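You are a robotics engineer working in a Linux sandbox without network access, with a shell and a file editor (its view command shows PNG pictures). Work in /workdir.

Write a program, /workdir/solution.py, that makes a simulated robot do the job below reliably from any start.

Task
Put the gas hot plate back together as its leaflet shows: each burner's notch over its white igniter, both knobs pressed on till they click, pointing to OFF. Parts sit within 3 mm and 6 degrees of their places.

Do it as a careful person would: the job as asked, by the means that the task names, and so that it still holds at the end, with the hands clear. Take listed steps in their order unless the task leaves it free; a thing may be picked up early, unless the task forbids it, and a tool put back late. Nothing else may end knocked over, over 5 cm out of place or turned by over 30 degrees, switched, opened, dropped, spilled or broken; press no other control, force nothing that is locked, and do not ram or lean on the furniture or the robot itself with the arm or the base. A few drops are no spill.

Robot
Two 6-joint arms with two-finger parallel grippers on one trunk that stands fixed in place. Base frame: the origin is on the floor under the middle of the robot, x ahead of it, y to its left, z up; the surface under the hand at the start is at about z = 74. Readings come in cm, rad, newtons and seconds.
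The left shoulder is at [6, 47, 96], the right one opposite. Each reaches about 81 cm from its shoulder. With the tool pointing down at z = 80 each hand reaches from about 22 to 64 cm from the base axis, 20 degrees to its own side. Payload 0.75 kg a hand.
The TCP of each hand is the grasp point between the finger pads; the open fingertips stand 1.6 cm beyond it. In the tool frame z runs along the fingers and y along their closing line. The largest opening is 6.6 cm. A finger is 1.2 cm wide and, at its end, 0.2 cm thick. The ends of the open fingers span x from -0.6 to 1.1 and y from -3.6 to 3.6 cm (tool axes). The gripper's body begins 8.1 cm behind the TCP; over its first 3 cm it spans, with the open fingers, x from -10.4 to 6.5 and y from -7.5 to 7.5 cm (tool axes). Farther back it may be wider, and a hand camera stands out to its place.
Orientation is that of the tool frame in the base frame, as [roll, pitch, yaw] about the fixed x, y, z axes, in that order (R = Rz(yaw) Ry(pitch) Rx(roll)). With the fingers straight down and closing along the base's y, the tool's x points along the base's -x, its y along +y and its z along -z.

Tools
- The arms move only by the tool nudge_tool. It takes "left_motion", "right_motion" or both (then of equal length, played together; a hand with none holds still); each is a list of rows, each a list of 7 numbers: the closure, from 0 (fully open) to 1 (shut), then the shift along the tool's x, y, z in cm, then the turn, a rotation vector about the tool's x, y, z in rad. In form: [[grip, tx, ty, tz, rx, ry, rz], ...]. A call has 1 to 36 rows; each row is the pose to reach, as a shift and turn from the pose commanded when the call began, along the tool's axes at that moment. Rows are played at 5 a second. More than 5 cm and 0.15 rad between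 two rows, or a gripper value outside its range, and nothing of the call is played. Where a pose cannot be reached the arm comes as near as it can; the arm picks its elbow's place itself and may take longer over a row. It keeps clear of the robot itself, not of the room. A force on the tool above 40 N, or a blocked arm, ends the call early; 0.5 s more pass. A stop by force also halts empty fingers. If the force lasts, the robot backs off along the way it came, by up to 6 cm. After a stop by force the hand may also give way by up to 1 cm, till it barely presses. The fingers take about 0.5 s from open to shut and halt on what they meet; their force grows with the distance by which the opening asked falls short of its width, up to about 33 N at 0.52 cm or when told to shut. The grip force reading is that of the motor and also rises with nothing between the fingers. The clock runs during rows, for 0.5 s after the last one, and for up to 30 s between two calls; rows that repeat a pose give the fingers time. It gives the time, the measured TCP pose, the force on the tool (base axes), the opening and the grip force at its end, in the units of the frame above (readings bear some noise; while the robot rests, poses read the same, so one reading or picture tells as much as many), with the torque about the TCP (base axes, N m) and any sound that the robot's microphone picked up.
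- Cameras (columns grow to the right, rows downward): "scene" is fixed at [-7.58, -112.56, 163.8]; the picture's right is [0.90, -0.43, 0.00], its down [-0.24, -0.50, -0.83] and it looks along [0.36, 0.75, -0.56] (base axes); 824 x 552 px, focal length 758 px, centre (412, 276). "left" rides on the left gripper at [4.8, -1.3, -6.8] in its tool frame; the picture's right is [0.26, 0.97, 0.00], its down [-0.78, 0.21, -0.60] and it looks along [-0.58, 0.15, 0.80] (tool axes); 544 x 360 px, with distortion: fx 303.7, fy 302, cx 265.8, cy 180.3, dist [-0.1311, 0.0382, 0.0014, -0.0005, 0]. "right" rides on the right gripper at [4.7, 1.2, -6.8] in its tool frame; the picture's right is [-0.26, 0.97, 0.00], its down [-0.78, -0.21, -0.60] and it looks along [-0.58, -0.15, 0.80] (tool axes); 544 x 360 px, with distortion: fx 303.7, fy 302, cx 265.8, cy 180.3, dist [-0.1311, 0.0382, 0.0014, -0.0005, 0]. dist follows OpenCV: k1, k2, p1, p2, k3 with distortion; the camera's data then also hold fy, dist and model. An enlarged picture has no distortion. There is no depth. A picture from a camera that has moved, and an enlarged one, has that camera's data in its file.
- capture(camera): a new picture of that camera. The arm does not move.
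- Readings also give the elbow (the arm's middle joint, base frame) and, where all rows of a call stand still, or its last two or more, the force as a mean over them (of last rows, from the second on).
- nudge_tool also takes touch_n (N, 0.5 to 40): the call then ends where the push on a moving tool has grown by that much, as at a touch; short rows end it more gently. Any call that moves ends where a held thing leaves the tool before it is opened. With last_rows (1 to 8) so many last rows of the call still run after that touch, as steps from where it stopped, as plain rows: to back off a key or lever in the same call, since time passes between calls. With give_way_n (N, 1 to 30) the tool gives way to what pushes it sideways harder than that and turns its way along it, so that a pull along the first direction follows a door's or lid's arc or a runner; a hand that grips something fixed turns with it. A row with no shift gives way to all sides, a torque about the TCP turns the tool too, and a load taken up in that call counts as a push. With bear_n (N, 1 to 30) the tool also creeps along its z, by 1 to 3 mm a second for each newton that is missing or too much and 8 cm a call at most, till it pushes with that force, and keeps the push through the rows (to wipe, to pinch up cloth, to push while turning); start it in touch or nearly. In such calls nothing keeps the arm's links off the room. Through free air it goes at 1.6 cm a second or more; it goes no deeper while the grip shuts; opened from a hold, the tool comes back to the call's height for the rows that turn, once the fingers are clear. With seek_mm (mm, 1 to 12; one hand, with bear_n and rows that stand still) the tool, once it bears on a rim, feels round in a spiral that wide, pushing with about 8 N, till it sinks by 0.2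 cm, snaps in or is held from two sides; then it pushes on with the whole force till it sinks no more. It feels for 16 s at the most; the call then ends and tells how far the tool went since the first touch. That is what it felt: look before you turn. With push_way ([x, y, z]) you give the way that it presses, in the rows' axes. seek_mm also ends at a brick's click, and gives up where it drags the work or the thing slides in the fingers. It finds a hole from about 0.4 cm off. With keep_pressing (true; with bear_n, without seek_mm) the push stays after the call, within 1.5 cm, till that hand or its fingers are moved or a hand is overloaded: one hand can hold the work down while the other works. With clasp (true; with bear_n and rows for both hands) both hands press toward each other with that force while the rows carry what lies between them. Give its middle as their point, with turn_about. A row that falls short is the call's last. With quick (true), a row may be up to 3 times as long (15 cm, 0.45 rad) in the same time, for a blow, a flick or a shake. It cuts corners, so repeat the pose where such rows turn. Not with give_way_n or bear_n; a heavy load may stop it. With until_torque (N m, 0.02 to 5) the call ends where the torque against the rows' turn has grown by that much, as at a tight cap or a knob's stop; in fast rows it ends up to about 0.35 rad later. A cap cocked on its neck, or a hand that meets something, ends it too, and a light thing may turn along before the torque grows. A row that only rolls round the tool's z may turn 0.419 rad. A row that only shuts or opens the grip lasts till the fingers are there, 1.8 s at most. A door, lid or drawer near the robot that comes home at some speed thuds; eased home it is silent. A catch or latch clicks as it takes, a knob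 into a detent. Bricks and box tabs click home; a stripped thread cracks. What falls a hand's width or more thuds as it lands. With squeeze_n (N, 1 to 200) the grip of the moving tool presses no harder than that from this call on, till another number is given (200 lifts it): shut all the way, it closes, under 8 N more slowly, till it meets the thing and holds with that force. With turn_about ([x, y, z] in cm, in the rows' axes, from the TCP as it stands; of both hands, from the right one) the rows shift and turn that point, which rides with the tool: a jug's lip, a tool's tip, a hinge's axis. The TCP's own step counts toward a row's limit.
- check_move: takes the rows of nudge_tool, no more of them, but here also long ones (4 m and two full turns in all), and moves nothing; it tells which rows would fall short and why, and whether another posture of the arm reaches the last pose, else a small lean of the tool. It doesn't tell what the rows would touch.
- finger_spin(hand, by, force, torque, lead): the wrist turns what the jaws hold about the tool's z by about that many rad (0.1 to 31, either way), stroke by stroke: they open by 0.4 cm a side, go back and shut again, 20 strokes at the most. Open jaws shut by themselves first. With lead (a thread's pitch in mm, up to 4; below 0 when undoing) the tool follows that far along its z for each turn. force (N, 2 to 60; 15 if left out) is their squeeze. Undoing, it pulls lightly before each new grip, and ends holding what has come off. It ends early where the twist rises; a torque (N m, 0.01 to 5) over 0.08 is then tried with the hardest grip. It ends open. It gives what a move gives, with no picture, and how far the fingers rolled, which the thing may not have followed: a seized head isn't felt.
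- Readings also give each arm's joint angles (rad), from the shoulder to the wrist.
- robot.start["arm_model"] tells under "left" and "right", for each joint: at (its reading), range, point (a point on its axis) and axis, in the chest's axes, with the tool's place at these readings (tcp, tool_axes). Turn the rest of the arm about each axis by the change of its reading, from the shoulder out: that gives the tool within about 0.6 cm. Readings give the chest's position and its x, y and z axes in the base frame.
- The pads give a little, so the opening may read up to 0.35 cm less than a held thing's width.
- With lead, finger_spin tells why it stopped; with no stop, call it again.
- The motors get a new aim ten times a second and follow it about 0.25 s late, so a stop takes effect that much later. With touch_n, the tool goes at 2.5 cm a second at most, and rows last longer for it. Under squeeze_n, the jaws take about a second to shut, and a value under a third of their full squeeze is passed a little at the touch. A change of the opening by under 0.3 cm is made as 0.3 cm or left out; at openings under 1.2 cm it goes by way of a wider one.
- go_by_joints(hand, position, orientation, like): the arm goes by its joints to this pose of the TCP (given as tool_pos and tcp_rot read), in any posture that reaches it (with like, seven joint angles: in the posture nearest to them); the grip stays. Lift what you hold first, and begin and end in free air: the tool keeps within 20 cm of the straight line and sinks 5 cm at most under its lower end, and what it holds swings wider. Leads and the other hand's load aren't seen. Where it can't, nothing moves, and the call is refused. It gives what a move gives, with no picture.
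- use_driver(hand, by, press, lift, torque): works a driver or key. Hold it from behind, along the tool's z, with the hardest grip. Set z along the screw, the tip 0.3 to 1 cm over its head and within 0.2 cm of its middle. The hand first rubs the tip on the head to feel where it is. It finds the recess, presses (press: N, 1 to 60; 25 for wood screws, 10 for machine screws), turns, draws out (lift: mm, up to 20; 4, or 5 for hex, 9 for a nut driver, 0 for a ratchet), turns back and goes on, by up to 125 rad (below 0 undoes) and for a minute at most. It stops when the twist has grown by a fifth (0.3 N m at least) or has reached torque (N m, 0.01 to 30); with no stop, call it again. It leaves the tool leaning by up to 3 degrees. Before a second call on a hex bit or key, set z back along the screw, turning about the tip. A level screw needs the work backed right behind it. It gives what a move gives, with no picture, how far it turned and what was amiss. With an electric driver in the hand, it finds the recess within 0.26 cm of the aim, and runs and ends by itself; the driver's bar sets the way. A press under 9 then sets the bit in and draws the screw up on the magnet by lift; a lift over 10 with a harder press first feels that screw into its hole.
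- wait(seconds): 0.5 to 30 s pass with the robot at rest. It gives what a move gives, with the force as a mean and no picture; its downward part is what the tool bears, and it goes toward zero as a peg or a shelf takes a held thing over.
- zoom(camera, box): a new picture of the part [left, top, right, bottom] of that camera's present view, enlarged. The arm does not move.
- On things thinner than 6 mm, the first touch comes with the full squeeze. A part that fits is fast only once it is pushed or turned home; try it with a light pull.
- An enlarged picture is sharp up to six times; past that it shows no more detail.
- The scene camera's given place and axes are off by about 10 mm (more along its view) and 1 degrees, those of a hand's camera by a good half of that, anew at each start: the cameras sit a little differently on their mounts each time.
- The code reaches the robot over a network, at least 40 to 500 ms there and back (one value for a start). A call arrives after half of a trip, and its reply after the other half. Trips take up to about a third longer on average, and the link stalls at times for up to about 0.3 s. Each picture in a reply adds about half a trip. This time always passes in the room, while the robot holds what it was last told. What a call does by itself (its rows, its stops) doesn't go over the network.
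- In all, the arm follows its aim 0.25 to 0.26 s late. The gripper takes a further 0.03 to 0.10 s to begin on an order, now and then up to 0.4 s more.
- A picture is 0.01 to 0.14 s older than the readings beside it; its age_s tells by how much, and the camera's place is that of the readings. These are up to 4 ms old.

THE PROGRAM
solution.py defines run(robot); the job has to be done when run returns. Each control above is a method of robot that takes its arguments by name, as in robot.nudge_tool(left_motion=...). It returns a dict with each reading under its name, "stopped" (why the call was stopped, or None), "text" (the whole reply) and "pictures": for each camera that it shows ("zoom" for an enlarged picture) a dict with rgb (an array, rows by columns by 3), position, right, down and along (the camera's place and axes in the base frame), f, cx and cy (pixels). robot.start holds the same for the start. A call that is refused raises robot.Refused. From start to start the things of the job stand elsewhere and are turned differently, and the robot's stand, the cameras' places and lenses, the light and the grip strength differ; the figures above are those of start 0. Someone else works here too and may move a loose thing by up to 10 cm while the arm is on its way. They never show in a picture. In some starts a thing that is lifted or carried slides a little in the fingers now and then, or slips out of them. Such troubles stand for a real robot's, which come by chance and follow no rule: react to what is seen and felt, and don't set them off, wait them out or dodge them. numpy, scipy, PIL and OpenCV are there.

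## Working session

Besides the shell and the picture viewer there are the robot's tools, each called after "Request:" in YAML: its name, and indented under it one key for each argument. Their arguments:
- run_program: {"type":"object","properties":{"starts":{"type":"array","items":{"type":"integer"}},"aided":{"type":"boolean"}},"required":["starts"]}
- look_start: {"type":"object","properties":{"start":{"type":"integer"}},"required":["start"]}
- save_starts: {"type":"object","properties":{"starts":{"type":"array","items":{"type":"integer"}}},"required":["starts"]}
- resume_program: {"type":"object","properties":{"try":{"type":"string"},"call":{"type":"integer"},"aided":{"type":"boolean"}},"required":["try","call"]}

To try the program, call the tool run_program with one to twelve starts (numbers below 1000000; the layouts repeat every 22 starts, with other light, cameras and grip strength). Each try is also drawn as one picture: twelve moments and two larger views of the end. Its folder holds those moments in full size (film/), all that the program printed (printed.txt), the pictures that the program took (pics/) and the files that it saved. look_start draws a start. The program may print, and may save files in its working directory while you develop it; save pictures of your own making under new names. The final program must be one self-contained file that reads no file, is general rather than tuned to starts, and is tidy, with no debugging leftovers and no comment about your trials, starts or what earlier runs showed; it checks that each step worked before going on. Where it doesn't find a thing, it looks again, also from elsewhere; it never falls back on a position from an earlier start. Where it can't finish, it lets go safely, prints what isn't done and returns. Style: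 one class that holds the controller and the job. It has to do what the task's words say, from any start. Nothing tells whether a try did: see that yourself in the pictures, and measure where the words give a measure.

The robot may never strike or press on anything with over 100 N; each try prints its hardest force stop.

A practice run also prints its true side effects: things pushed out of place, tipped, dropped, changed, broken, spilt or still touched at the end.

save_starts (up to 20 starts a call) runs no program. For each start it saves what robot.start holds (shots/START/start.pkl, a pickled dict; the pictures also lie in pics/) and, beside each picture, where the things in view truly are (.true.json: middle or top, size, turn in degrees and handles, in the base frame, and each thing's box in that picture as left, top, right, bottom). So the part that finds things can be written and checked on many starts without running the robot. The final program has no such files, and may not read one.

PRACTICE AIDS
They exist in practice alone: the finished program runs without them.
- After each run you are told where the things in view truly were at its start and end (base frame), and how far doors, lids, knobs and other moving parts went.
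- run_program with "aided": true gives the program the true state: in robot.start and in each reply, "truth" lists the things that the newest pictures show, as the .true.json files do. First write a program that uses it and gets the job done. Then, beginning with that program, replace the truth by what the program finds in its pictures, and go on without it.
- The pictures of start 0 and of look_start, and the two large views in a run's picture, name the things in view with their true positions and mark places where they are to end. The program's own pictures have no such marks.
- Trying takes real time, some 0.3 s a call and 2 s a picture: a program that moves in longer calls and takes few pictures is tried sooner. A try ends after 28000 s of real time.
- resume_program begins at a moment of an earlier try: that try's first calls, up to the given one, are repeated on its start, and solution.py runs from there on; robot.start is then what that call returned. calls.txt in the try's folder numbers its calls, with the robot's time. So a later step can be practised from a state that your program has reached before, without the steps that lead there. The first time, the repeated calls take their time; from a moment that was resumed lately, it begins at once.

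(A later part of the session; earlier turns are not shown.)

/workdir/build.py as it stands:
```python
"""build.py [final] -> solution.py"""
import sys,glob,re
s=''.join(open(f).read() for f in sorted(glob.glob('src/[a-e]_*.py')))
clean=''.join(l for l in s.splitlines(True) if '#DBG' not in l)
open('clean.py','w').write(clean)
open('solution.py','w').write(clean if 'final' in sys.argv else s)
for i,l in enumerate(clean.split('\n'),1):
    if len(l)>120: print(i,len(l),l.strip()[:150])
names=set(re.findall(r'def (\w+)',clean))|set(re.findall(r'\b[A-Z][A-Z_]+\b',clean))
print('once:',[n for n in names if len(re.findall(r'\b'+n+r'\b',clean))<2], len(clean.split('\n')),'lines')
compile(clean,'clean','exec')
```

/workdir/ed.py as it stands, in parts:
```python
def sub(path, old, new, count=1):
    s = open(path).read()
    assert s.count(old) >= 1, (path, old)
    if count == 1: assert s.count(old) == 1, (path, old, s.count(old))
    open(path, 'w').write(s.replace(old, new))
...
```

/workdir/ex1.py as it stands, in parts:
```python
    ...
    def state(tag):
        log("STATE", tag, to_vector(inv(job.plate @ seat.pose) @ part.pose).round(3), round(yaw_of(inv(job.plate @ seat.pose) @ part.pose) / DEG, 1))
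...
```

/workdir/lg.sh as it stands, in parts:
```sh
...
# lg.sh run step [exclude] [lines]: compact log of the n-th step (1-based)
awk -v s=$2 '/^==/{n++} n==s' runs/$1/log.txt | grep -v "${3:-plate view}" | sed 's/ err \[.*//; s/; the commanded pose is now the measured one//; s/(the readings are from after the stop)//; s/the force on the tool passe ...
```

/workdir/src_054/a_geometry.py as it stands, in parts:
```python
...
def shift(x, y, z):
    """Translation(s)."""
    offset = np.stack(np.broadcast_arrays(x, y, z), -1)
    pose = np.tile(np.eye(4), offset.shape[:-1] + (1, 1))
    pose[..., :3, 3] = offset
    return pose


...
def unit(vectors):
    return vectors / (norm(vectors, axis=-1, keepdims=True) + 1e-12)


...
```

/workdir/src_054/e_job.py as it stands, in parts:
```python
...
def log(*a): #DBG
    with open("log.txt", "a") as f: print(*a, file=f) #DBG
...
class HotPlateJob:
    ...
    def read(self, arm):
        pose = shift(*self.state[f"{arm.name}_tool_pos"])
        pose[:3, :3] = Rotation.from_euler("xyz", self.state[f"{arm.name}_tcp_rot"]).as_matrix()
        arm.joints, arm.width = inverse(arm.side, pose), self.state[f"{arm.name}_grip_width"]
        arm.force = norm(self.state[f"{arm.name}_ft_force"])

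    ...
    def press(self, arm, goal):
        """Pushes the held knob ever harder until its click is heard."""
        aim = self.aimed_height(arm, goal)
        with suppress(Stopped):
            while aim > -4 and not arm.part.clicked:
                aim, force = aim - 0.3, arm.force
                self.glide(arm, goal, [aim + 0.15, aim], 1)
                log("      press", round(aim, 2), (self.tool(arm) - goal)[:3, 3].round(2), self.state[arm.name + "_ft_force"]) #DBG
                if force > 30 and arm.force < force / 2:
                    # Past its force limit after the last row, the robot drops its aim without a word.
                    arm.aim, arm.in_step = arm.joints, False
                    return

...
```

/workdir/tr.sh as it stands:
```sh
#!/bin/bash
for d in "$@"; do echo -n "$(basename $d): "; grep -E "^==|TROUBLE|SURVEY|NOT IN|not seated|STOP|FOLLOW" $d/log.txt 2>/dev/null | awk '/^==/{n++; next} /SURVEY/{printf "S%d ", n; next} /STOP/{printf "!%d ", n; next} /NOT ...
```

```bash
cd /workdir && cat ed.py && grep -n "arm.force" src/*.py && python - <<'E'
from ed import *
sub(E,'''        arm.force = norm(self.state[f"{arm.name}_ft_force"])''','''        arm.force = np.array(self.state[f"{arm.name}_ft_force"])''')
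sub(E,'''        """Pushes the held knob ever harder until its click is heard."""''','''        """Pushes the held knob ever harder until its click is heard, and gives way to a firm push from the side."""''')
sub(E,'''                aim, force = aim - 0.3, arm.force
''','''                aim, force, sideways = aim - 0.3, norm(arm.force), arm.force * [1, 1, 0]
                goal = shift(*unit(sideways) * np.clip(0.012 * (norm(sideways) - 10), 0, 0.15)) @ goal
''')
sub(E,'''                if force > 30 and arm.force < force / 2:''','''                if force > 30 and norm(arm.force) < force / 2:''')
E
python build.py; sed -n 293,312p src/e_job.py
```

```text
def sub(path, old, new, count=1):
    s = open(path).read()
    assert s.count(old) >= 1, (path, old)
    if count == 1: assert s.count(old) == 1, (path, old, s.count(old))
    open(path, 'w').write(s.replace(old, new))
def cut(path, start, end, new):
    s = open(path).read()
    a = s.index(start); b = s.index(end, a) if end else len(s)
    open(path, 'w').write(s[:a] + new + s[b:])
A, B, C, D, E = 'src/a_geometry.py', 'src/b_shapes.py', 'src/c_vision.py', 'src/d_maps.py', 'src/e_job.py'
src/e_job.py:67:        arm.force = norm(self.state[f"{arm.name}_ft_force"])
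src/e_job.py:300:                aim, force = aim - 0.3, arm.force
src/e_job.py:303:                if force > 30 and arm.force < force / 2:
once: ['MORPH_ELLIPSE', 'BORDER_REPLICATE', 'INTER_LINEAR', 'OFF', '__init__'] 1779 lines
        return self.height_over(arm, goal)

    def press(self, arm, goal):
        """Pushes the held knob ever harder until its click is heard, and gives way to a firm push from the side."""
        aim = self.aimed_height(arm, goal)
        with suppress(Stopped):
            while aim > -4 and not arm.part.clicked:
                aim, force, sideways = aim - 0.3, norm(arm.force), arm.force * [1, 1, 0]
                goal = shift(*unit(sideways) * np.clip(0.012 * (norm(sideways) - 10), 0, 0.15)) @ goal
                self.glide(arm, goal, [aim + 0.15, aim], 1)
                log("      press", round(aim, 2), (self.tool(arm) - goal)[:3, 3].round(2), self.state[arm.name + "_ft_force"]) #DBG
                if force > 30 and norm(arm.force) < force / 2:
                    # Past its force limit after the last row, the robot drops its aim without a word.
                    arm.aim, arm.in_step = arm.joints, False
                    return

    def rise(self, arm, height):
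        goal = shift(*height * arm.up) @ self.tool(arm)
        for attempt in range(4):
            with suppress(Stopped):
```

Request:
run_program:
  starts: [111,121,98,95,67,89]

```text
start 111: the program ran to its end; ended at 2614 s after 861 calls; force stops 0; side effects: none; picture: runs/056_start111/film.png
truly, at the start (base frame, cm): gas hot plate middle [62.1, -10.8, 79.1], turned -91.0 degrees; drip pan middle [46.9, 24.7, 75.9], turned -75.0 degrees; large burner middle [38.0, 7.7, 76.0], turned -115.0 degrees; large burner cap middle [44.0, -0.5, 75.8], turned -91.0 degrees; burner grate middle [64.2, 26.1, 77.3], turned -104.0 degrees; drip pan middle [41.6, -47.0, 75.9], turned 148.0 degrees; small burner middle [56.8, -35.3, 76.2], turned -175.0 degrees; small burner cap middle [43.6, -21.9, 75.8], turned -91.0 degrees; burner grate middle [62.8, -46.6, 77.3], turned 1.0 degrees; burner knob middle [47.1, -8.9, 76.5], turned 100.0 degrees; burner knob middle [40.0, -12.5, 76.5], turned -88.0 degrees; hot plate board middle [55.8, -10.7, 74.6], turned -91.0 degrees
truly, at the end (base frame, cm): gas hot plate middle [62.1, -10.8, 79.1], turned -91.0 degrees; drip pan middle [64.4, -1.3, 81.5], turned -151.0 degrees; large burner middle [64.2, -1.4, 82.4], turned -91.0 degrees; large burner cap middle [64.2, -1.4, 83.4], turned -62.0 degrees; burner grate middle [64.2, -1.4, 82.9], turned 179.0 degrees; drip pan middle [63.8, -20.4, 81.5], turned -24.0 degrees; small burner middle [63.9, -20.3, 82.4], turned -92.0 degrees; small burner cap middle [63.8, -20.3, 83.4], turned -33.0 degrees; burner grate middle [63.9, -20.4, 82.9], turned 89.0 degrees; burner knob middle [52.8, -20.1, 82.4], turned -90.0 degrees; burner knob middle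 [53.2, -1.1, 82.4], turned -92.0 degrees
The hot plate is together.

start 121: the program ran to its end; ended at 2837 s after 872 calls; force stops 0; side effects: none; picture: runs/056_start121/film.png
truly, at the start (base frame, cm): gas hot plate middle [56.5, -4.9, 79.1], turned -89.0 degrees; drip pan middle [36.7, 32.8, 75.9], turned -70.0 degrees; large burner middle [34.7, 13.2, 76.2], turned 33.0 degrees; large burner cap middle [38.1, 4.8, 75.8], turned -89.0 degrees; burner grate middle [58.3, 29.1, 77.3], turned -92.0 degrees; drip pan middle [40.6, -44.7, 75.9], turned -107.0 degrees; small burner middle [36.9, -25.8, 76.2], turned -85.0 degrees; small burner cap middle [40.9, -15.4, 75.8], turned -88.0 degrees; burner grate middle [63.1, -33.6, 76.7], turned 6.0 degrees; burner knob middle [31.3, 3.0, 76.0], turned 20.0 degrees; burner knob middle [31.5, -6.5, 76.0], turned 28.0 degrees; hot plate board middle [50.2, -5.0, 74.6], turned -89.0 degrees
truly, at the end (base frame, cm): gas hot plate middle [56.6, -4.9, 79.1], turned -89.0 degrees; drip pan middle [58.5, 4.7, 81.5], turned 99.0 degrees; large burner middle [58.3, 4.7, 82.4], turned -88.0 degrees; large burner cap middle [58.3, 4.7, 83.4], turned -132.0 degrees; burner grate middle [58.3, 4.6, 82.9], turned -89.0 degrees; drip pan middle [58.7, -14.3, 81.5], turned 145.0 degrees; small burner middle [58.8, -14.3, 82.4], turned -89.0 degrees; small burner cap middle [58.8, -14.3, 83.4], turned -42.0 degrees; burner grate middle [58.8, -14.3, 82.9], turned 1.0 degrees; burner knob middle [47.3, 4.4, 82.4], turned -88.0 degrees; burner knob middle [47.7, -14.6, 82.4], turned -89.0 degrees
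Trying again: the drip pan is no longer where it lay.
The hot plate is together.

start 98: the program ran to its end; ended at 2250 s after 763 calls; force stops 0; side effects: none; picture: runs/056_start98/film.png
truly, at the start (base frame, cm): gas hot plate middle [56.8, 3.0, 79.1], turned -90.0 degrees; drip pan middle [36.4, 40.8, 75.9], turned 169.0 degrees; large burner middle [45.6, 28.9, 76.2], turned -75.0 degrees; large burner cap middle [35.9, 11.3, 75.8], turned 20.0 degrees; burner grate middle [61.9, 39.6, 77.3], turned -84.0 degrees; drip pan middle [36.0, -32.1, 75.9], turned -118.0 degrees; small burner middle [56.6, -22.1, 76.2], turned -75.0 degrees; small burner cap middle [34.0, -3.8, 75.8], turned 60.0 degrees; burner grate middle [62.0, -36.7, 76.7], turned -19.0 degrees; burner knob middle [35.5, 3.9, 76.5], turned 84.0 degrees; burner knob middle [31.6, -16.7, 76.0], turned -125.0 degrees; hot plate board middle [50.5, 3.0, 74.6], turned -90.0 degrees
truly, at the end (base frame, cm): gas hot plate middle [56.8, 3.0, 79.1], turned -90.0 degrees; drip pan middle [58.7, 12.5, 81.5], turned -55.0 degrees; large burner middle [58.8, 12.5, 82.4], turned -90.0 degrees; large burner cap middle [58.8, 12.4, 83.4], turned -30.0 degrees; burner grate middle [58.8, 12.6, 82.9], turned -90.0 degrees; drip pan middle [58.8, -6.4, 81.5], turned 83.0 degrees; small burner middle [58.8, -6.5, 82.4], turned -91.0 degrees; small burner cap middle [58.8, -6.4, 83.4], turned -1.0 degrees; burner grate middle [58.8, -6.5, 82.9], turned 0.0 degrees; burner knob middle [47.7, 12.5, 82.4], turned -90.0 degrees; burner knob middle [47.7, -6.5, 82.4], turned -90.0 degrees
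The hot plate is together.

start 95: the program ran to its end; ended at 2552 s after 861 calls; force stops 0; side effects: none; picture: runs/056_start95/film.png
truly, at the start (base frame, cm): gas hot plate middle [52.9, -2.0, 79.1], turned 88.0 degrees; drip pan middle [36.0, 36.4, 75.9], turned 100.0 degrees; large burner middle [33.9, 20.1, 76.2], turned -130.0 degrees; large burner cap middle [33.8, 11.1, 75.8], turned -90.0 degrees; burner grate middle [52.4, 40.5, 76.7], turned -173.0 degrees; drip pan middle [40.0, -31.2, 75.9], turned -110.0 degrees; small burner middle [33.7, -17.9, 76.2], turned -50.0 degrees; small burner cap middle [33.7, -10.3, 75.8], turned -90.0 degrees; burner grate middle [57.3, -34.5, 77.3], turned 80.0 degrees; burner knob middle [27.1, 9.6, 76.0], turned 25.0 degrees; burner knob middle [31.3, -4.5, 76.5], turned 23.0 degrees; hot plate board middle [45.8, 1.0, 74.6], turned -90.0 degrees
truly, at the end (base frame, cm): gas hot plate middle [52.9, -2.0, 79.1], turned 88.0 degrees; drip pan middle [51.2, 7.4, 81.5], turned -64.0 degrees; large burner middle [50.5, -11.4, 82.4], turned 89.0 degrees; large burner cap middle [50.5, -11.4, 83.4], turned -93.0 degrees; burner grate middle [51.3, 7.5, 82.9], turned -92.0 degrees; drip pan middle [50.5, -11.5, 81.5], turned 57.0 degrees; small burner middle [51.3, 7.5, 82.4], turned 88.0 degrees; small burner cap middle [51.2, 7.5, 83.4], turned -36.0 degrees; burner grate middle [50.5, -11.5, 82.9], turned 178.0 degrees; burner knob middle [62.4, 7.1, 82.4], turned 89.0 degrees; burner knob middle [61.7, -11.9, 82.4], turned 88.0 degrees
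The hot plate is together.

start 67: the program ran to its end; ended at 3693 s after 1097 calls; force stops 55, the hardest at 40 N; side effects: none; picture: runs/056_start67/film.png
truly, at the start (base frame, cm): gas hot plate middle [62.1, -10.8, 79.1], turned -91.0 degrees; drip pan middle [46.9, 24.7, 75.9], turned -75.0 degrees; large burner middle [38.0, 7.7, 76.0], turned -115.0 degrees; large burner cap middle [44.0, -0.5, 75.8], turned -91.0 degrees; burner grate middle [64.2, 26.2, 77.3], turned -104.0 degrees; drip pan middle [41.6, -47.0, 75.9], turned 148.0 degrees; small burner middle [56.8, -35.2, 76.2], turned -175.0 degrees; small burner cap middle [43.6, -21.9, 75.8], turned -91.0 degrees; burner grate middle [62.8, -46.6, 77.3], turned 1.0 degrees; burner knob middle [47.1, -8.9, 76.5], turned 100.0 degrees; burner knob middle [40.0, -12.5, 76.5], turned -88.0 degrees; hot plate board middle [55.8, -10.7, 74.6], turned -91.0 degrees
truly, at the end (base frame, cm): gas hot plate middle [62.1, -10.8, 79.1], turned -91.0 degrees; drip pan middle [64.2, -1.3, 81.5], turned -150.0 degrees; large burner middle [64.3, -1.3, 82.4], turned -90.0 degrees; large burner cap middle [64.3, -1.3, 83.4], turned -61.0 degrees; burner grate middle [64.3, -1.3, 82.9], turned 179.0 degrees; drip pan middle [63.9, -20.2, 81.5], turned 5.0 degrees; small burner middle [64.0, -20.3, 82.4], turned -91.0 degrees; small burner cap middle [64.0, -20.2, 83.4], turned -32.0 degrees; burner grate middle [63.9, -20.3, 82.9], turned 89.0 degrees; burner knob middle [52.8, -20.1, 82.4], turned -91.0 degrees; burner knob middle [53.2, -1.1, 82.4], turned -91.0 degrees
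The hot plate is together.

start 89: the program ran to its end; ended at 2497 s after 828 calls; force stops 0; side effects: none; picture: runs/056_start89/film.png
truly, at the start (base frame, cm): gas hot plate middle [62.1, -10.8, 79.1], turned -91.0 degrees; drip pan middle [46.9, 24.7, 75.9], turned -75.0 degrees; large burner middle [38.0, 7.7, 76.0], turned -115.0 degrees; large burner cap middle [44.0, -0.5, 75.8], turned -91.0 degrees; burner grate middle [64.2, 26.2, 77.3], turned -104.0 degrees; drip pan middle [41.6, -47.0, 75.9], turned 148.0 degrees; small burner middle [56.8, -35.2, 76.2], turned -175.0 degrees; small burner cap middle [43.6, -21.9, 75.8], turned -91.0 degrees; burner grate middle [62.8, -46.6, 77.3], turned 1.0 degrees; burner knob middle [47.1, -8.9, 76.5], turned 100.0 degrees; burner knob middle [40.0, -12.5, 76.5], turned -88.0 degrees; hot plate board middle [55.8, -10.7, 74.6], turned -91.0 degrees
truly, at the end (base frame, cm): gas hot plate middle [62.1, -10.8, 79.1], turned -91.0 degrees; drip pan middle [64.4, -1.4, 81.5], turned -26.0 degrees; large burner middle [64.3, -1.4, 82.4], turned -91.0 degrees; large burner cap middle [64.3, -1.4, 83.4], turned -61.0 degrees; burner grate middle [64.3, -1.4, 82.9], turned 179.0 degrees; drip pan middle [63.8, -20.3, 81.5], turned -25.0 degrees; small burner middle [63.9, -20.3, 82.4], turned -91.0 degrees; small burner cap middle [64.0, -20.2, 83.4], turned -32.0 degrees; burner grate middle [63.9, -20.3, 82.9], turned 89.0 degrees; burner knob middle [52.8, -20.1, 82.4], turned -91.0 degrees; burner knob middle [53.2, -1.1, 82.4], turned -91.0 degrees
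The hot plate is together.
```

```bash
cd /workdir && cat > pr.py <<'E'
import glob,re,numpy as np,sys
for d in sys.argv[1:]:
    L=open(d+'/log.txt').read().split('\n')
    out=[];cur=[]
    for l in L:
        m=re.match(r'\s+press (\S+) \[(.*?)\] \[(.*?)\]',l)
        if m: cur.append((float(m[1]),np.array(eval('['+m[3]+']'))))
        elif 'heard' in l: pass
        elif cur:
            f=np.array([c[1] for c in cur]); out.append(f"aim{cur[-1][0]:.1f} lat{np.linalg.norm(f[:,:2],axis=1).max():.0f} z{f[:,2].max():.0f}"+(' STOP' if 'STOP' in l else '')); cur=[]
    s=int(d.split('start')[1])
    print(s,s%22,' | '.join(out))
E
python pr.py runs/056_*; ./tr.sh runs/056_*
```

```text
111 1 aim-2.9 lat21 z26 | aim-1.3 lat7 z20
121 11 aim-1.6 lat6 z20 | aim-1.4 lat6 z21
67 1 aim-2.8 lat28 z24 | aim-1.4 lat5 z21
89 1 aim-3.2 lat19 z23 | aim-2.2 lat10 z28
95 7 aim-2.8 lat19 z24 | aim-2.6 lat19 z23
98 10 aim-1.6 lat6 z20 | aim-1.9 lat3 z23
056_start111: S0 r1 r5 r13 
056_start121: S0 r1 r2 [4 drip pan is no longer where it lay] S4 r6 
056_start67: S0 r1 [4    FOLLOWED plate [ 61.5  -10.49  81.  ]] r5 [5    FOLLOWED plate [ 61.45 -10.47  81.  ]] r13 !13 !13 !13 !13 !13 !13 !13 !13 !13 !13 !13 !13 !13 !13 !13 !13 !13 !13 !13 !13 !13 !13 !13 !13 !13 !13 !13 !13 !13 !13 !13 !13 !13 !13 !13 !13 !13 !13 !13 !13 !13 !13 !13 !13 !13 !13 !13 !13 !13 !13 !13 !13 !13 !13 !13 [13    FOLLOWED plate [ 61.46 -10.46  81.  ]] 
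056_start89: S0 r1 r5 r13 
056_start95: S0 r2 r5 N6 N12 
056_start98: S0 r2 N2 
```

View /workdir/runs/056_start67/film.png

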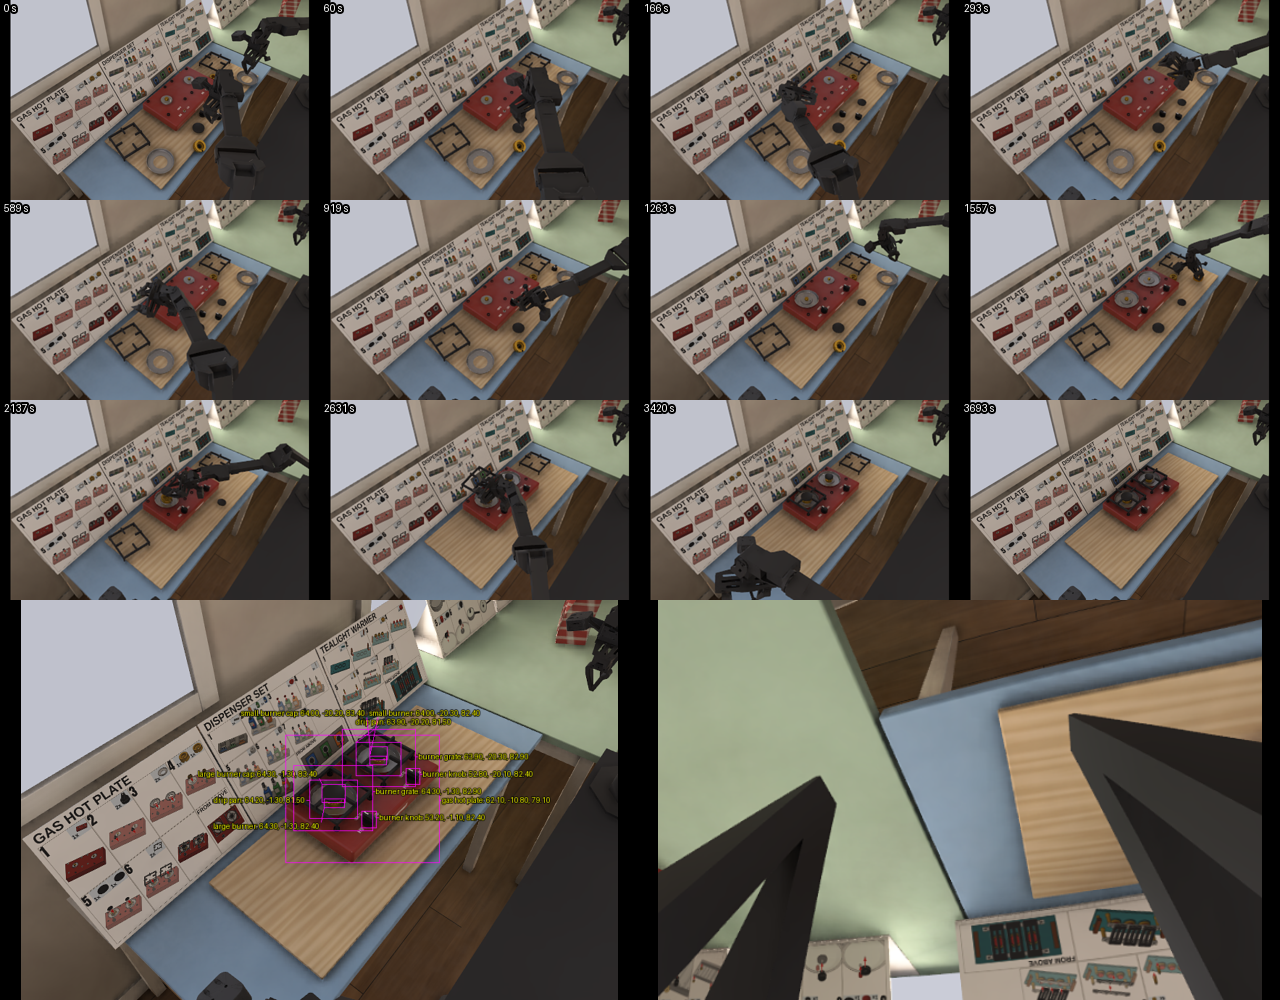

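```bash
cd /workdir && awk '/^==/{n++} n==13' runs/056_start67/log.txt | grep -E "STOP|heave|plan|place|settle|lower|held" | sed 's/ err \[.*//; s/; the commanded pose is now the measured one//; s/(the readings are from after the stop)//; s/the force on the tool passed its limit at//; s/\[ */[/g' | awk '{$1=$1};1' | cut -c1-150 | head -150
```

```text
plan cost 18.0 left w3.6 lean 25 [60.825 22.425] [inf 40.4 inf inf]
settle 0 miss 0.13 h 0.22
lower 0.04 [0.05 0. 0.26] [6.1, -1.8, 5.0]
lower -0.16 [0.02 0.02 -0.02] [2.7, -0.7, 4.9]
heave True 3.7 0.35 left 2.5 [0.84 1.17] [3.1, -0.9, -11.1]
heave True 3.7 0.17 left 2.3 [0.84 1.17] [5.9, -4.0, -11.8]
heave True 3.7 0.27 left 2.0 [0.84 1.17] [15.5, -8.9, -10.1]
heave True 3.7 0.31 left 1.7 [0.83 1.17] [5.1, -2.4, -10.6]
heave True 3.7 0.17 left 1.5 [0.83 1.17] [18.8, -9.2, -10.7]
heave True 3.7 0.26 left 1.3 [0.82 1.17] [10.3, -4.1, -11.4]
heave True 3.7 0.24 left 1.0 [0.82 1.17] [7.6, -3.9, -11.6]
heave True 3.7 0.22 left 0.8 [0.82 1.17] [11.2, -6.1, -9.5]
heave True 3.7 0.23 left 0.6 [0.81 1.16] [5.4, -3.1, -11.0]
heave True 3.7 0.20 left 0.4 [0.81 1.16] [9.3, -4.6, -10.1]
heave True 3.7 0.25 left 0.1 [0.8 1.16] [7.1, -2.8, -10.8]
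held width 3.57 [-0.024 0.018 0.019 -0.011 -0.009 -0.002]
heave True 3.7 0.20 left 6.3 [0.8 1.15] [1.6, -0.6, -10.7]
heave True 3.7 0.19 left 6.1 [0.8 1.15] [9.2, -6.0, -9.2]
heave True 3.7 0.23 left 5.9 [0.79 1.15] [15.3, -7.6, -8.3]
heave True 3.7 0.19 left 5.7 [0.79 1.15] [10.0, -4.0, -10.5]
heave True 3.7 0.30 left 5.4 [0.78 1.15] [15.3, -8.7, -8.7]
heave False 3.7 1.14 left 4.3 [0.77 1.15] [10.3, -4.7, -11.5]
heave False 3.7 0.96 left 3.3 [0.75 1.15] [8.7, -5.4, -11.8]
heave False 3.7 1.18 left 2.1 [0.73 1.15] [12.6, -6.2, -10.5]
heave False 3.7 1.12 left 1.0 [0.71 1.15] [26.7, -13.8, -6.5]
heave False 3.7 1.17 left -0.2 [0.69 1.16] [21.5, -11.4, -7.3]
heave False 3.7 1.14 left 2.6 [0.73 0.98] [2.6, -1.3, -11.6]
heave False 3.7 1.21 left 1.4 [0.71 0.98] [17.5, -7.0, -6.9]
heave False 3.7 1.32 left 0.0 [0.69 0.98] [6.4, -1.6, -10.0]
heave False 3.7 1.04 left 2.3 [0.67 1.16] [-0.2, 0.3, -13.8]
heave False 3.7 1.16 left 1.1 [0.65 1.16] [5.2, -2.3, -11.4]
heave False 3.7 1.15 left -0.0 [0.63 1.16] [3.9, -1.8, -11.8]
heave False 3.7 1.33 left 0.0 [0.61 1.35] [-0.6, -0.6, -13.2]
settle 0 miss 0.25 h 0.56
settle 1 miss 0.02 h 0.29
lower -0.17 [-0.03 -0.07 0.11] [4.1, -1.2, 2.1]
lower -0.37 [-0.03 -0.09 -0. ] [0.2, 0.4, 3.6]
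plan cost 12.5 left w3.6 lean 55 None [12.5 31.3 inf inf]
settle 0 miss 0.11 h 0.20
lower 0.1 [-0.26 0.29 -0.14] [-14.0, 9.7, 6.5]
held width 3.57 [0.126 0.022 -0.104 -0.003 -0.003 -0.005]
place tip 0 [0.82 1.15 0.63 -0.96 0.82 -1.84]
heave False 3.7 1.42 left 1.6 [0.77 1.45] [2.8, -2.3, -12.9]
heave False 3.7 1.50 left 0.1 [0.74 1.45] [4.1, -4.0, -13.2]
held width 3.57 [0.118 0.021 -0.103 -0.003 -0.003 -0.004]
held width 3.57 [0.105 0.015 -0.074 -0.005 -0.003 -0.006]
settle 0 miss 0.31 h 0.10
held width 3.57 [0.102 0.015 -0.072 -0.005 -0.003 -0.006]
heave True 3.7 0.17 left 16.6 [1.13 0.61] [1.3, -1.6, -10.6]
heave True 3.7 0.22 left 16.4 [1.13 0.61] [1.1, -0.6, -10.1]
heave True 3.7 0.19 left 16.2 [1.12 0.61] [15.2, -16.4, -8.6]
heave True 3.7 0.38 left 15.8 [1.12 0.62] [5.3, -6.1, -9.4]
STOP stopped in row 3 (left hand): 40 N [0.82 1.12 0.62 -0.93 0.85 -1.89] [8.7, -9.3, -1.0] heave carry
heave True 3.5 -0.03 left 15.8 [1.12 0.62] [8.7, -9.3, -1.0]
heave True 3.5 0.27 left 15.6 [1.11 0.6 ] [10.3, -10.2, -15.3]
heave True 3.5 0.09 left 15.5 [1.11 0.59] [12.1, -13.6, -14.9]
heave True 3.5 0.27 left 15.2 [1.11 0.58] [6.5, -5.8, -13.7]
STOP stopped in row 2 (left hand): 40 N [0.82 1.1 0.59 -0.92 0.85 -1.91] [-6.4, 7.3, -1.2] heave carry
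heave True 3.3 0.08 left 15.1 [1.1 0.59] [-6.4, 7.3, -1.2]
STOP stopped in row 4 (left hand): 40 N [0.82 1.1 0.6 -0.93 0.85 -1.89] [-5.0, 6.8, -1.4] heave carry
heave True 3.1 0.09 left 15.0 [1.1 0.6] [-5.0, 6.8, -1.4]
STOP stopped in row 4 (left hand): 40 N [0.82 1.1 0.61 -0.93 0.85 -1.89] [7.8, -8.6, 0.3] heave carry
heave True 3.1 -0.06 left 15.1 [1.1 0.61] [7.8, -8.6, 0.3]
heave True 3.1 0.05 left 15.0 [1.1 0.6] [5.7, -6.1, -12.2]
heave True 3.1 0.40 left 14.6 [1.1 0.6] [11.6, -12.9, -11.2]
STOP stopped in row 2 (left hand): 40 N [0.82 1.1 0.6 -0.92 0.85 -1.89] [-2.4, 3.8, -1.3] heave carry
heave True 3.1 0.00 left 14.6 [1.1 0.6] [-2.4, 3.8, -1.3]
STOP stopped in row 4 (left hand): 40 N [0.82 1.1 0.61 -0.92 0.84 -1.89] [1.4, -2.0, -0.8] heave carry
heave True 3.1 0.01 left 14.6 [1.1 0.61] [1.4, -2.0, -0.8]
heave True 3.1 0.16 left 14.5 [1.09 0.58] [0.3, 0.7, -10.4]
heave True 3.1 0.37 left 14.1 [1.09 0.58] [10.0, -13.0, -9.6]
STOP stopped in row 3 (left hand): 40 N [0.82 1.08 0.59 -0.92 0.85 -1.9 ] [9.3, -8.9, -0.1] heave carry
heave True 3.1 0.13 left 14.0 [1.08 0.59] [9.3, -8.9, -0.1]
STOP stopped in row 4 (left hand): 40 N [0.82 1.09 0.6 -0.92 0.85 -1.9 ] [9.2, -10.9, -0.1] heave carry
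heave True 3.1 -0.29 left 14.2 [1.09 0.6 ] [9.2, -10.9, -0.1]
heave True 3.1 0.28 left 14.0 [1.09 0.6 ] [14.5, -17.1, -11.8]
STOP stopped in row 3 (left hand): 40 N [0.82 1.09 0.6 -0.92 0.85 -1.9 ] [7.8, -8.1, -0.5] heave carry
heave True 3.1 -0.01 left 14.0 [1.09 0.6 ] [7.8, -8.1, -0.5]
heave True 3.1 0.28 left 13.7 [1.08 0.6 ] [20.5, -22.4, -11.4]
heave True 3.1 0.17 left 13.5 [1.08 0.59] [5.5, -4.8, -12.7]
heave True 3.1 0.36 left 13.2 [1.07 0.59] [16.1, -18.9, -11.8]
heave True 3.1 0.25 left 12.9 [1.07 0.59] [11.0, -11.2, -11.7]
heave True 3.1 0.29 left 12.6 [1.06 0.59] [9.2, -8.4, -11.8]
STOP stopped in row 4 (left hand): 40 N [0.82 1.06 0.59 -0.92 0.86 -1.9 ] [0.5, -0.9, -1.3] heave carry
heave True 3.1 -0.09 left 12.7 [1.06 0.59] [0.5, -0.9, -1.3]
STOP stopped in row 4 (left hand): 40 N [0.82 1.06 0.6 -0.92 0.85 -1.9 ] [1.5, -0.3, -0.5] heave carry
heave True 3.1 0.10 left 12.6 [1.06 0.6 ] [1.5, -0.3, -0.5]
STOP stopped in row 4 (left hand): 40 N [0.82 1.06 0.61 -0.93 0.85 -1.89] [-2.3, 3.1, -2.2] heave carry
heave True 3.1 -0.15 left 12.8 [1.06 0.61] [-2.3, 3.1, -2.2]
heave True 3.1 0.38 left 12.4 [1.06 0.6 ] [4.6, -4.4, -12.7]
STOP stopped in row 3 (left hand): 40 N [0.82 1.06 0.6 -0.92 0.85 -1.9 ] [7.4, -7.9, 0.1] heave carry
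heave True 3.1 -0.09 left 12.5 [1.06 0.6 ] [7.4, -7.9, 0.1]
STOP stopped in row 4 (left hand): 40 N [0.82 1.06 0.61 -0.93 0.84 -1.89] [0.8, 0.5, -1.9] heave carry
heave True 3.1 0.01 left 12.5 [1.06 0.61] [0.8, 0.5, -1.9]
heave True 3.1 0.17 left 12.3 [1.06 0.6 ] [10.2, -10.2, -11.3]
heave True 3.1 0.27 left 12.0 [1.05 0.6 ] [14.0, -15.3, -11.2]
heave True 3.1 0.31 left 11.7 [1.05 0.59] [8.1, -8.7, -11.0]
STOP stopped in row 3 (left hand): 40 N [0.82 1.04 0.6 -0.92 0.85 -1.9 ] [10.3, -11.3, 0.0] heave carry
heave True 3.1 0.09 left 11.6 [1.04 0.6 ] [10.3, -11.3, 0.0]
heave True 3.1 0.16 left 11.5 [1.04 0.59] [7.2, -6.3, -12.5]
heave True 3.1 0.22 left 11.2 [1.04 0.59] [10.5, -11.3, -11.3]
STOP stopped in row 3 (left hand): 40 N [0.82 1.03 0.6 -0.92 0.85 -1.89] [6.8, -7.4, 0.6] heave carry
heave True 3.1 0.16 left 11.1 [1.03 0.6 ] [6.8, -7.4, 0.6]
heave True 3.1 0.23 left 10.9 [1.03 0.57] [3.7, -3.3, -10.7]
STOP stopped in row 5 (left hand): 40 N [0.82 1.03 0.58 -0.92 0.86 -1.91] [3.1, -1.9, -1.9] heave carry
heave True 3.1 -0.03 left 10.9 [1.03 0.58] [3.1, -1.9, -1.9]
STOP stopped in row 5 (left hand): 40 N [0.82 1.03 0.61 -0.92 0.84 -1.9 ] [0.0, -0.1, -1.8] heave carry
heave True 3.1 0.05 left 10.8 [1.03 0.61] [0.0, -0.1, -1.8]
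heave True 3.1 0.27 left 10.6 [1.03 0.58] [3.5, -4.4, -11.0]
heave True 3.1 0.13 left 10.4 [1.02 0.58] [17.3, -18.5, -8.9]
STOP stopped in row 5 (left hand): 40 N [0.82 1.02 0.57 -0.91 0.86 -1.91] [2.3, -1.6, -0.9] heave carry
heave True 3.1 0.00 left 10.4 [1.02 0.57] [2.3, -1.6, -0.9]
STOP stopped in row 3 (left hand): 40 N [0.82 1.02 0.58 -0.91 0.86 -1.91] [4.2, -3.6, -0.5] heave carry
heave True 3.1 0.03 left 10.4 [1.02 0.58] [4.2, -3.6, -0.5]
STOP stopped in row 4 (left hand): 40 N [0.82 1.02 0.62 -0.93 0.85 -1.89] [8.7, -9.5, 0.3] heave carry
heave True 3.1 -0.00 left 10.4 [1.02 0.62] [8.7, -9.5, 0.3]
heave True 3.1 0.31 left 10.1 [1.02 0.61] [18.5, -21.4, -11.0]
heave True 3.1 0.15 left 10.0 [1.01 0.58] [3.4, -2.8, -10.7]
STOP stopped in row 3 (left hand): 40 N [0.82 1.01 0.58 -0.92 0.86 -1.9 ] [-3.1, 3.0, -0.9] heave carry
heave True 3.1 0.08 left 9.9 [1.01 0.58] [-3.1, 3.0, -0.9]
heave True 3.1 0.29 left 9.6 [1.01 0.59] [17.1, -19.2, -7.1]
STOP stopped in row 2 (left hand): 40 N [0.82 1.01 0.59 -0.92 0.86 -1.9 ] [-0.1, 0.5, -1.3] heave carry
heave True 3.1 -0.07 left 9.6 [1.01 0.59] [-0.1, 0.5, -1.3]
STOP stopped in row 4 (left hand): 40 N [0.82 1.01 0.61 -0.93 0.85 -1.88] [3.5, -3.7, -0.7] heave carry
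heave True 3.1 0.03 left 9.6 [1.01 0.61] [3.5, -3.7, -0.7]
heave True 3.1 0.20 left 9.4 [1.01 0.6 ] [7.9, -6.6, -11.7]
STOP stopped in row 5 (left hand): 40 N [0.82 1. 0.59 -0.92 0.86 -1.91] [-2.6, 3.8, -1.9] heave carry
heave True 3.1 0.13 left 9.3 [1. 0.59] [-2.6, 3.8, -1.9]
STOP stopped in row 5 (left hand): 40 N [0.82 1.01 0.59 -0.92 0.85 -1.89] [2.9, -3.4, -0.4] heave carry
heave True 3.1 -0.29 left 9.6 [1.01 0.59] [2.9, -3.4, -0.4]
heave True 3.1 0.35 left 9.2 [1. 0.6] [5.2, -6.3, -10.6]
heave True 3.1 0.16 left 9.1 [1. 0.59] [10.6, -13.2, -10.2]
STOP stopped in row 3 (left hand): 40 N [0.82 1. 0.6 -0.92 0.85 -1.9 ] [8.8, -9.7, -0.2] heave carry
heave True 3.1 0.12 left 8.9 [1. 0.6] [8.8, -9.7, -0.2]
heave True 3.1 0.22 left 8.7 [0.99 0.59] [12.6, -15.3, -9.8]
heave True 3.1 0.23 left 8.5 [0.99 0.59] [4.8, -5.5, -11.3]
heave True 3.1 0.34 left 8.2 [0.98 0.58] [8.7, -9.4, -9.5]
heave True 3.1 0.42 left 7.7 [0.98 0.59] [20.2, -23.9, -6.8]
STOP stopped in row 3 (left hand): 40 N [0.82 0.98 0.59 -0.92 0.85 -1.9 ] [7.5, -7.9, 0.7] heave carry
heave True 3.1 -0.14 left 7.9 [0.98 0.59] [7.5, -7.9, 0.7]
STOP stopped in row 6 (left hand): 40 N [0.82 0.98 0.58 -0.91 0.86 -1.92] [3.7, -3.7, 0.4] heave carry
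heave True 3.1 0.14 left 7.7 [0.98 0.58] [3.7, -3.7, 0.4]
heave True 3.1 0.28 left 7.5 [0.97 0.58] [19.1, -21.7, -5.5]
STOP stopped in row 13 (left hand): 40 N [0.82 0.97 0.58 -0.92 0.86 -1.91] [5.5, -5.1, 0.3] heave carry
heave True 3.1 0.01 left 7.5 [0.97 0.58] [5.5, -5.1, 0.3]
STOP stopped in row 5 (left hand): 40 N [0.82 0.97 0.58 -0.92 0.86 -1.91] [2.6, -1.9, 0.1] heave carry
heave True 3.1 0.03 left 7.4 [0.97 0.58] [2.6, -1.9, 0.1]
STOP stopped in row 4 (left hand): 40 N [0.82 0.97 0.6 -0.92 0.85 -1.9 ] [7.4, -7.5, 1.3] heave carry
heave True 3.1 -0.18 left 7.6 [0.97 0.6 ] [7.4, -7.5, 1.3]
heave True 3.1 0.29 left 7.3 [0.97 0.58] [10.6, -11.4, -7.7]
```

```bash
cd /workdir && grep -B6 -A1 "FOLLOWED" runs/056_start67/log.txt | grep -v heave | cut -c1-140; awk '/^==/{n++} n==13' runs/056_start67/log.txt | grep -E "  plate |settle|FOLLOW|place" | cut -c1-140; head -40 runs/056_start67/log.txt | grep -v "found"| cut -c1-140; grep -c FOLLOWED runs/05[2-6]*/log.txt | grep -v ":0"
```

```text
      plate 0.90 74 [ 0.036  0.007 -0.032 -0.     0.    -0.   ]
      settle 0 miss 0.11 h 0.14 err [ 0.14  0.    0.31 -0.1  -0.44  0.15]
      [fit45] drip pan 1.00 122 n1 [ 64.1  -19.94  83.92] tilt 0.3 yaw -170.9
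      held width 0.1 [ 0.066  0.009  0.029  0.014 -0.008  0.006]
      plate 0.41 33 [ 0.115 -0.007 -0.001  0.     0.     0.   ]
      plate 0.41 33 [ 0.115 -0.007 -0.001  0.     0.     0.   ]
   FOLLOWED plate [ 61.5  -10.49  81.  ] -0.6253409266921568
   place tip 0 [ 0.36  0.75  1.24 -0.    0.81 -2.38]
--
      plate 0.89 64 [-0.044 -0.052 -0.043  0.001  0.    -0.001]
      settle 0 miss 0.34 h -0.80 err [ 0.02 -0.43 -0.3   0.65 -0.32 -0.82]
      [fit64] large burner 0.86 145 n3 [64.41 -1.07 84.25] tilt 5.9 yaw 179.8
      held width 5.42 [-0.154 -0.011 -0.197 -0.006 -0.003  0.018]
      plate 0.23 19 [ 0.007 -0.    -0.002 -0.    -0.    -0.   ]
      plate 0.23 19 [ 0.007 -0.    -0.001 -0.    -0.    -0.   ]
   FOLLOWED plate [ 61.45 -10.47  81.  ] -0.6427736362009163
   place tip 6 [ 0.69  1.1   0.72 -0.26  0.51 -2.8 ]
--
   FOLLOWED plate [ 61.46 -10.46  81.  ] -0.695132440273885
   place tip 0 [ 0.82  1.15  0.63 -0.95  0.82 -1.85]
      settle 0 miss 0.13 h 0.22 err [-0.03  0.12  0.22  0.43 -0.29 -0.26]
      settle 0 miss 0.25 h 0.56 err [ 0.17  0.34  0.45 -0.15 -0.44  0.13]
      settle 1 miss 0.02 h 0.29 err [ 0.03  0.32 -0.01 -0.04 -0.2   0.01]
      settle 0 miss 0.11 h 0.20 err [ 0.13  0.22 -0.02  0.06  0.09 -0.53]
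   place tip 0 [ 0.82  1.15  0.63 -0.96  0.82 -1.84]
      plate 0.83 111 [-0.009 -0.025  0.006  0.    -0.    -0.001]
      plate 0.61 66 [ 0.071 -0.07   0.101  0.    -0.    -0.001]
      settle 0 miss 0.31 h 0.10 err [ 0.07  0.19  0.08 -0.11 -0.55  0.37]
      plate 0.22 21 [ 0.06  -0.003 -0.01  -0.     0.    -0.   ]
      plate 0.27 27 [ 0.063 -0.001 -0.006 -0.     0.    -0.   ]
   FOLLOWED plate [ 61.46 -10.46  81.  ] -0.695132440273885
   place tip 0 [ 0.82  1.15  0.63 -0.95  0.82 -1.85]
      plate 0.88 130 [ 0.012 -0.051 -0.002 -0.    -0.    -0.   ]
      plate 0.84 83 [-0.002 -0.038 -0.006 -0.    -0.    -0.   ]
      settle 0 miss 0.17 h 0.33 err [-0.04  0.24  0.13 -0.05 -0.58 -0.03]
      plate 0.85 85 [ 0.031 -0.041  0.002 -0.    -0.    -0.   ]
      settle 1 miss 0.14 h -0.30 err [ 0.04 -0.17  0.01 -0.34 -0.12  0.38]
      plate 0.87 84 [ 0.014 -0.029 -0.    -0.    -0.    -0.   ]
      settle 2 miss 0.15 h -0.04 err [ 0.03  0.07 -0.23  0.16 -0.09 -0.18]
      plate 0.92 139 [ 0.005  0.009 -0.084  0.     0.    -0.   ]
mount left [ 0.291  0.709  0.474  0.001  0.004 -0.004] 0.99
   plate view 0.92 534 [ 0.04 -0.31 -0.07 -0.01 -0.01 -0.  ]
   plate view 0.93 503 [-0.1  -0.46 -0.01 -0.01 -0.01 -0.  ]
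   plate view 0.95 573 [-0.35 -0.85  0.12 -0.02 -0.01 -0.01]
   plate view 0.91 558 [-0.08 -0.76  0.7  -0.02 -0.02 -0.01]
   plate view 0.89 736 [-0.43 -0.96  0.24 -0.02 -0.   -0.02]
   plate view 0.87 710 [ 0.33  0.19 -0.03  0.   -0.01  0.01]
   plate view 0.82 553 [-0.78 -0.51 -0.56  0.    0.01 -0.02]
   plate view 0.89 561 [-0.63 -0.2  -0.92  0.01  0.01 -0.01]
   plate view 0.94 595 [-0.45 -0.51 -0.35 -0.    0.   -0.01]
tint left [4.842 4.816 4.828]
mount right [ 0.16  -0.301  0.697  0.002 -0.     0.005] 1.0
   plate view 0.89 632 [-0.62 -0.77 -1.2   0.    0.03 -0.02]
   plate view 0.91 612 [-0.58 -1.92 -1.46 -0.03  0.04 -0.04]
   plate view 0.86 685 [-0.9   0.53  0.26  0.03  0.02  0.  ]
   plate view 0.9 442 [ 0.72 -1.94 -0.47 -0.01  0.   -0.05]
   plate view 0.88 580 [-0.63 -0.16 -1.12  0.01  0.04  0.  ]
   plate view 0.88 534 [ 0.77  0.01  1.13  0.03 -0.02 -0.02]
   plate view 0.94 342 [ 0.46 -0.14  1.16  0.05 -0.01 -0.01]
   plate view 0.88 454 [ 0.48 -0.23 -0.03  0.02  0.   -0.02]
   plate view 0.94 599 [-0.15 -0.63 -0.61  0.01  0.02 -0.02]
tint right [4.798 4.828 4.843]
calibrated [ 61.42 -10.5   81.  ] -0.72 rms [0.78 0.49 0.75 0.43 0.92 0.47] 18
   [-0.86 -0.35  0.78  1.18 -0.08 -1.69] [ 0.02 -0.12  0.08]
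   [ 1.12  0.06 -0.15 -2.28 -1.03  1.8 ] [-0.02  0.12 -0.08]
   SURVEY 1 11
== knob 9.5 744.0
      [fit1] knob 0.94 148 n1 [47.25 -8.69 75.2 ] tilt 0.5 yaw -169.8
      [fit2] knob 0.95 144 n1 [47.26 -8.69 75.2 ] tilt 0.0 yaw -170.1
   plan cost 8.7 right w1.2 lean 16 [ 51.561 -49.924] [inf inf inf inf]
runs/052_start83/log.txt:1
runs/052_start86/log.txt:1
runs/053_start95/log.txt:1
runs/053_start99/log.txt:1
runs/055_start110/log.txt:1
runs/055_start120/log.txt:1
runs/056_start67/log.txt:3
```

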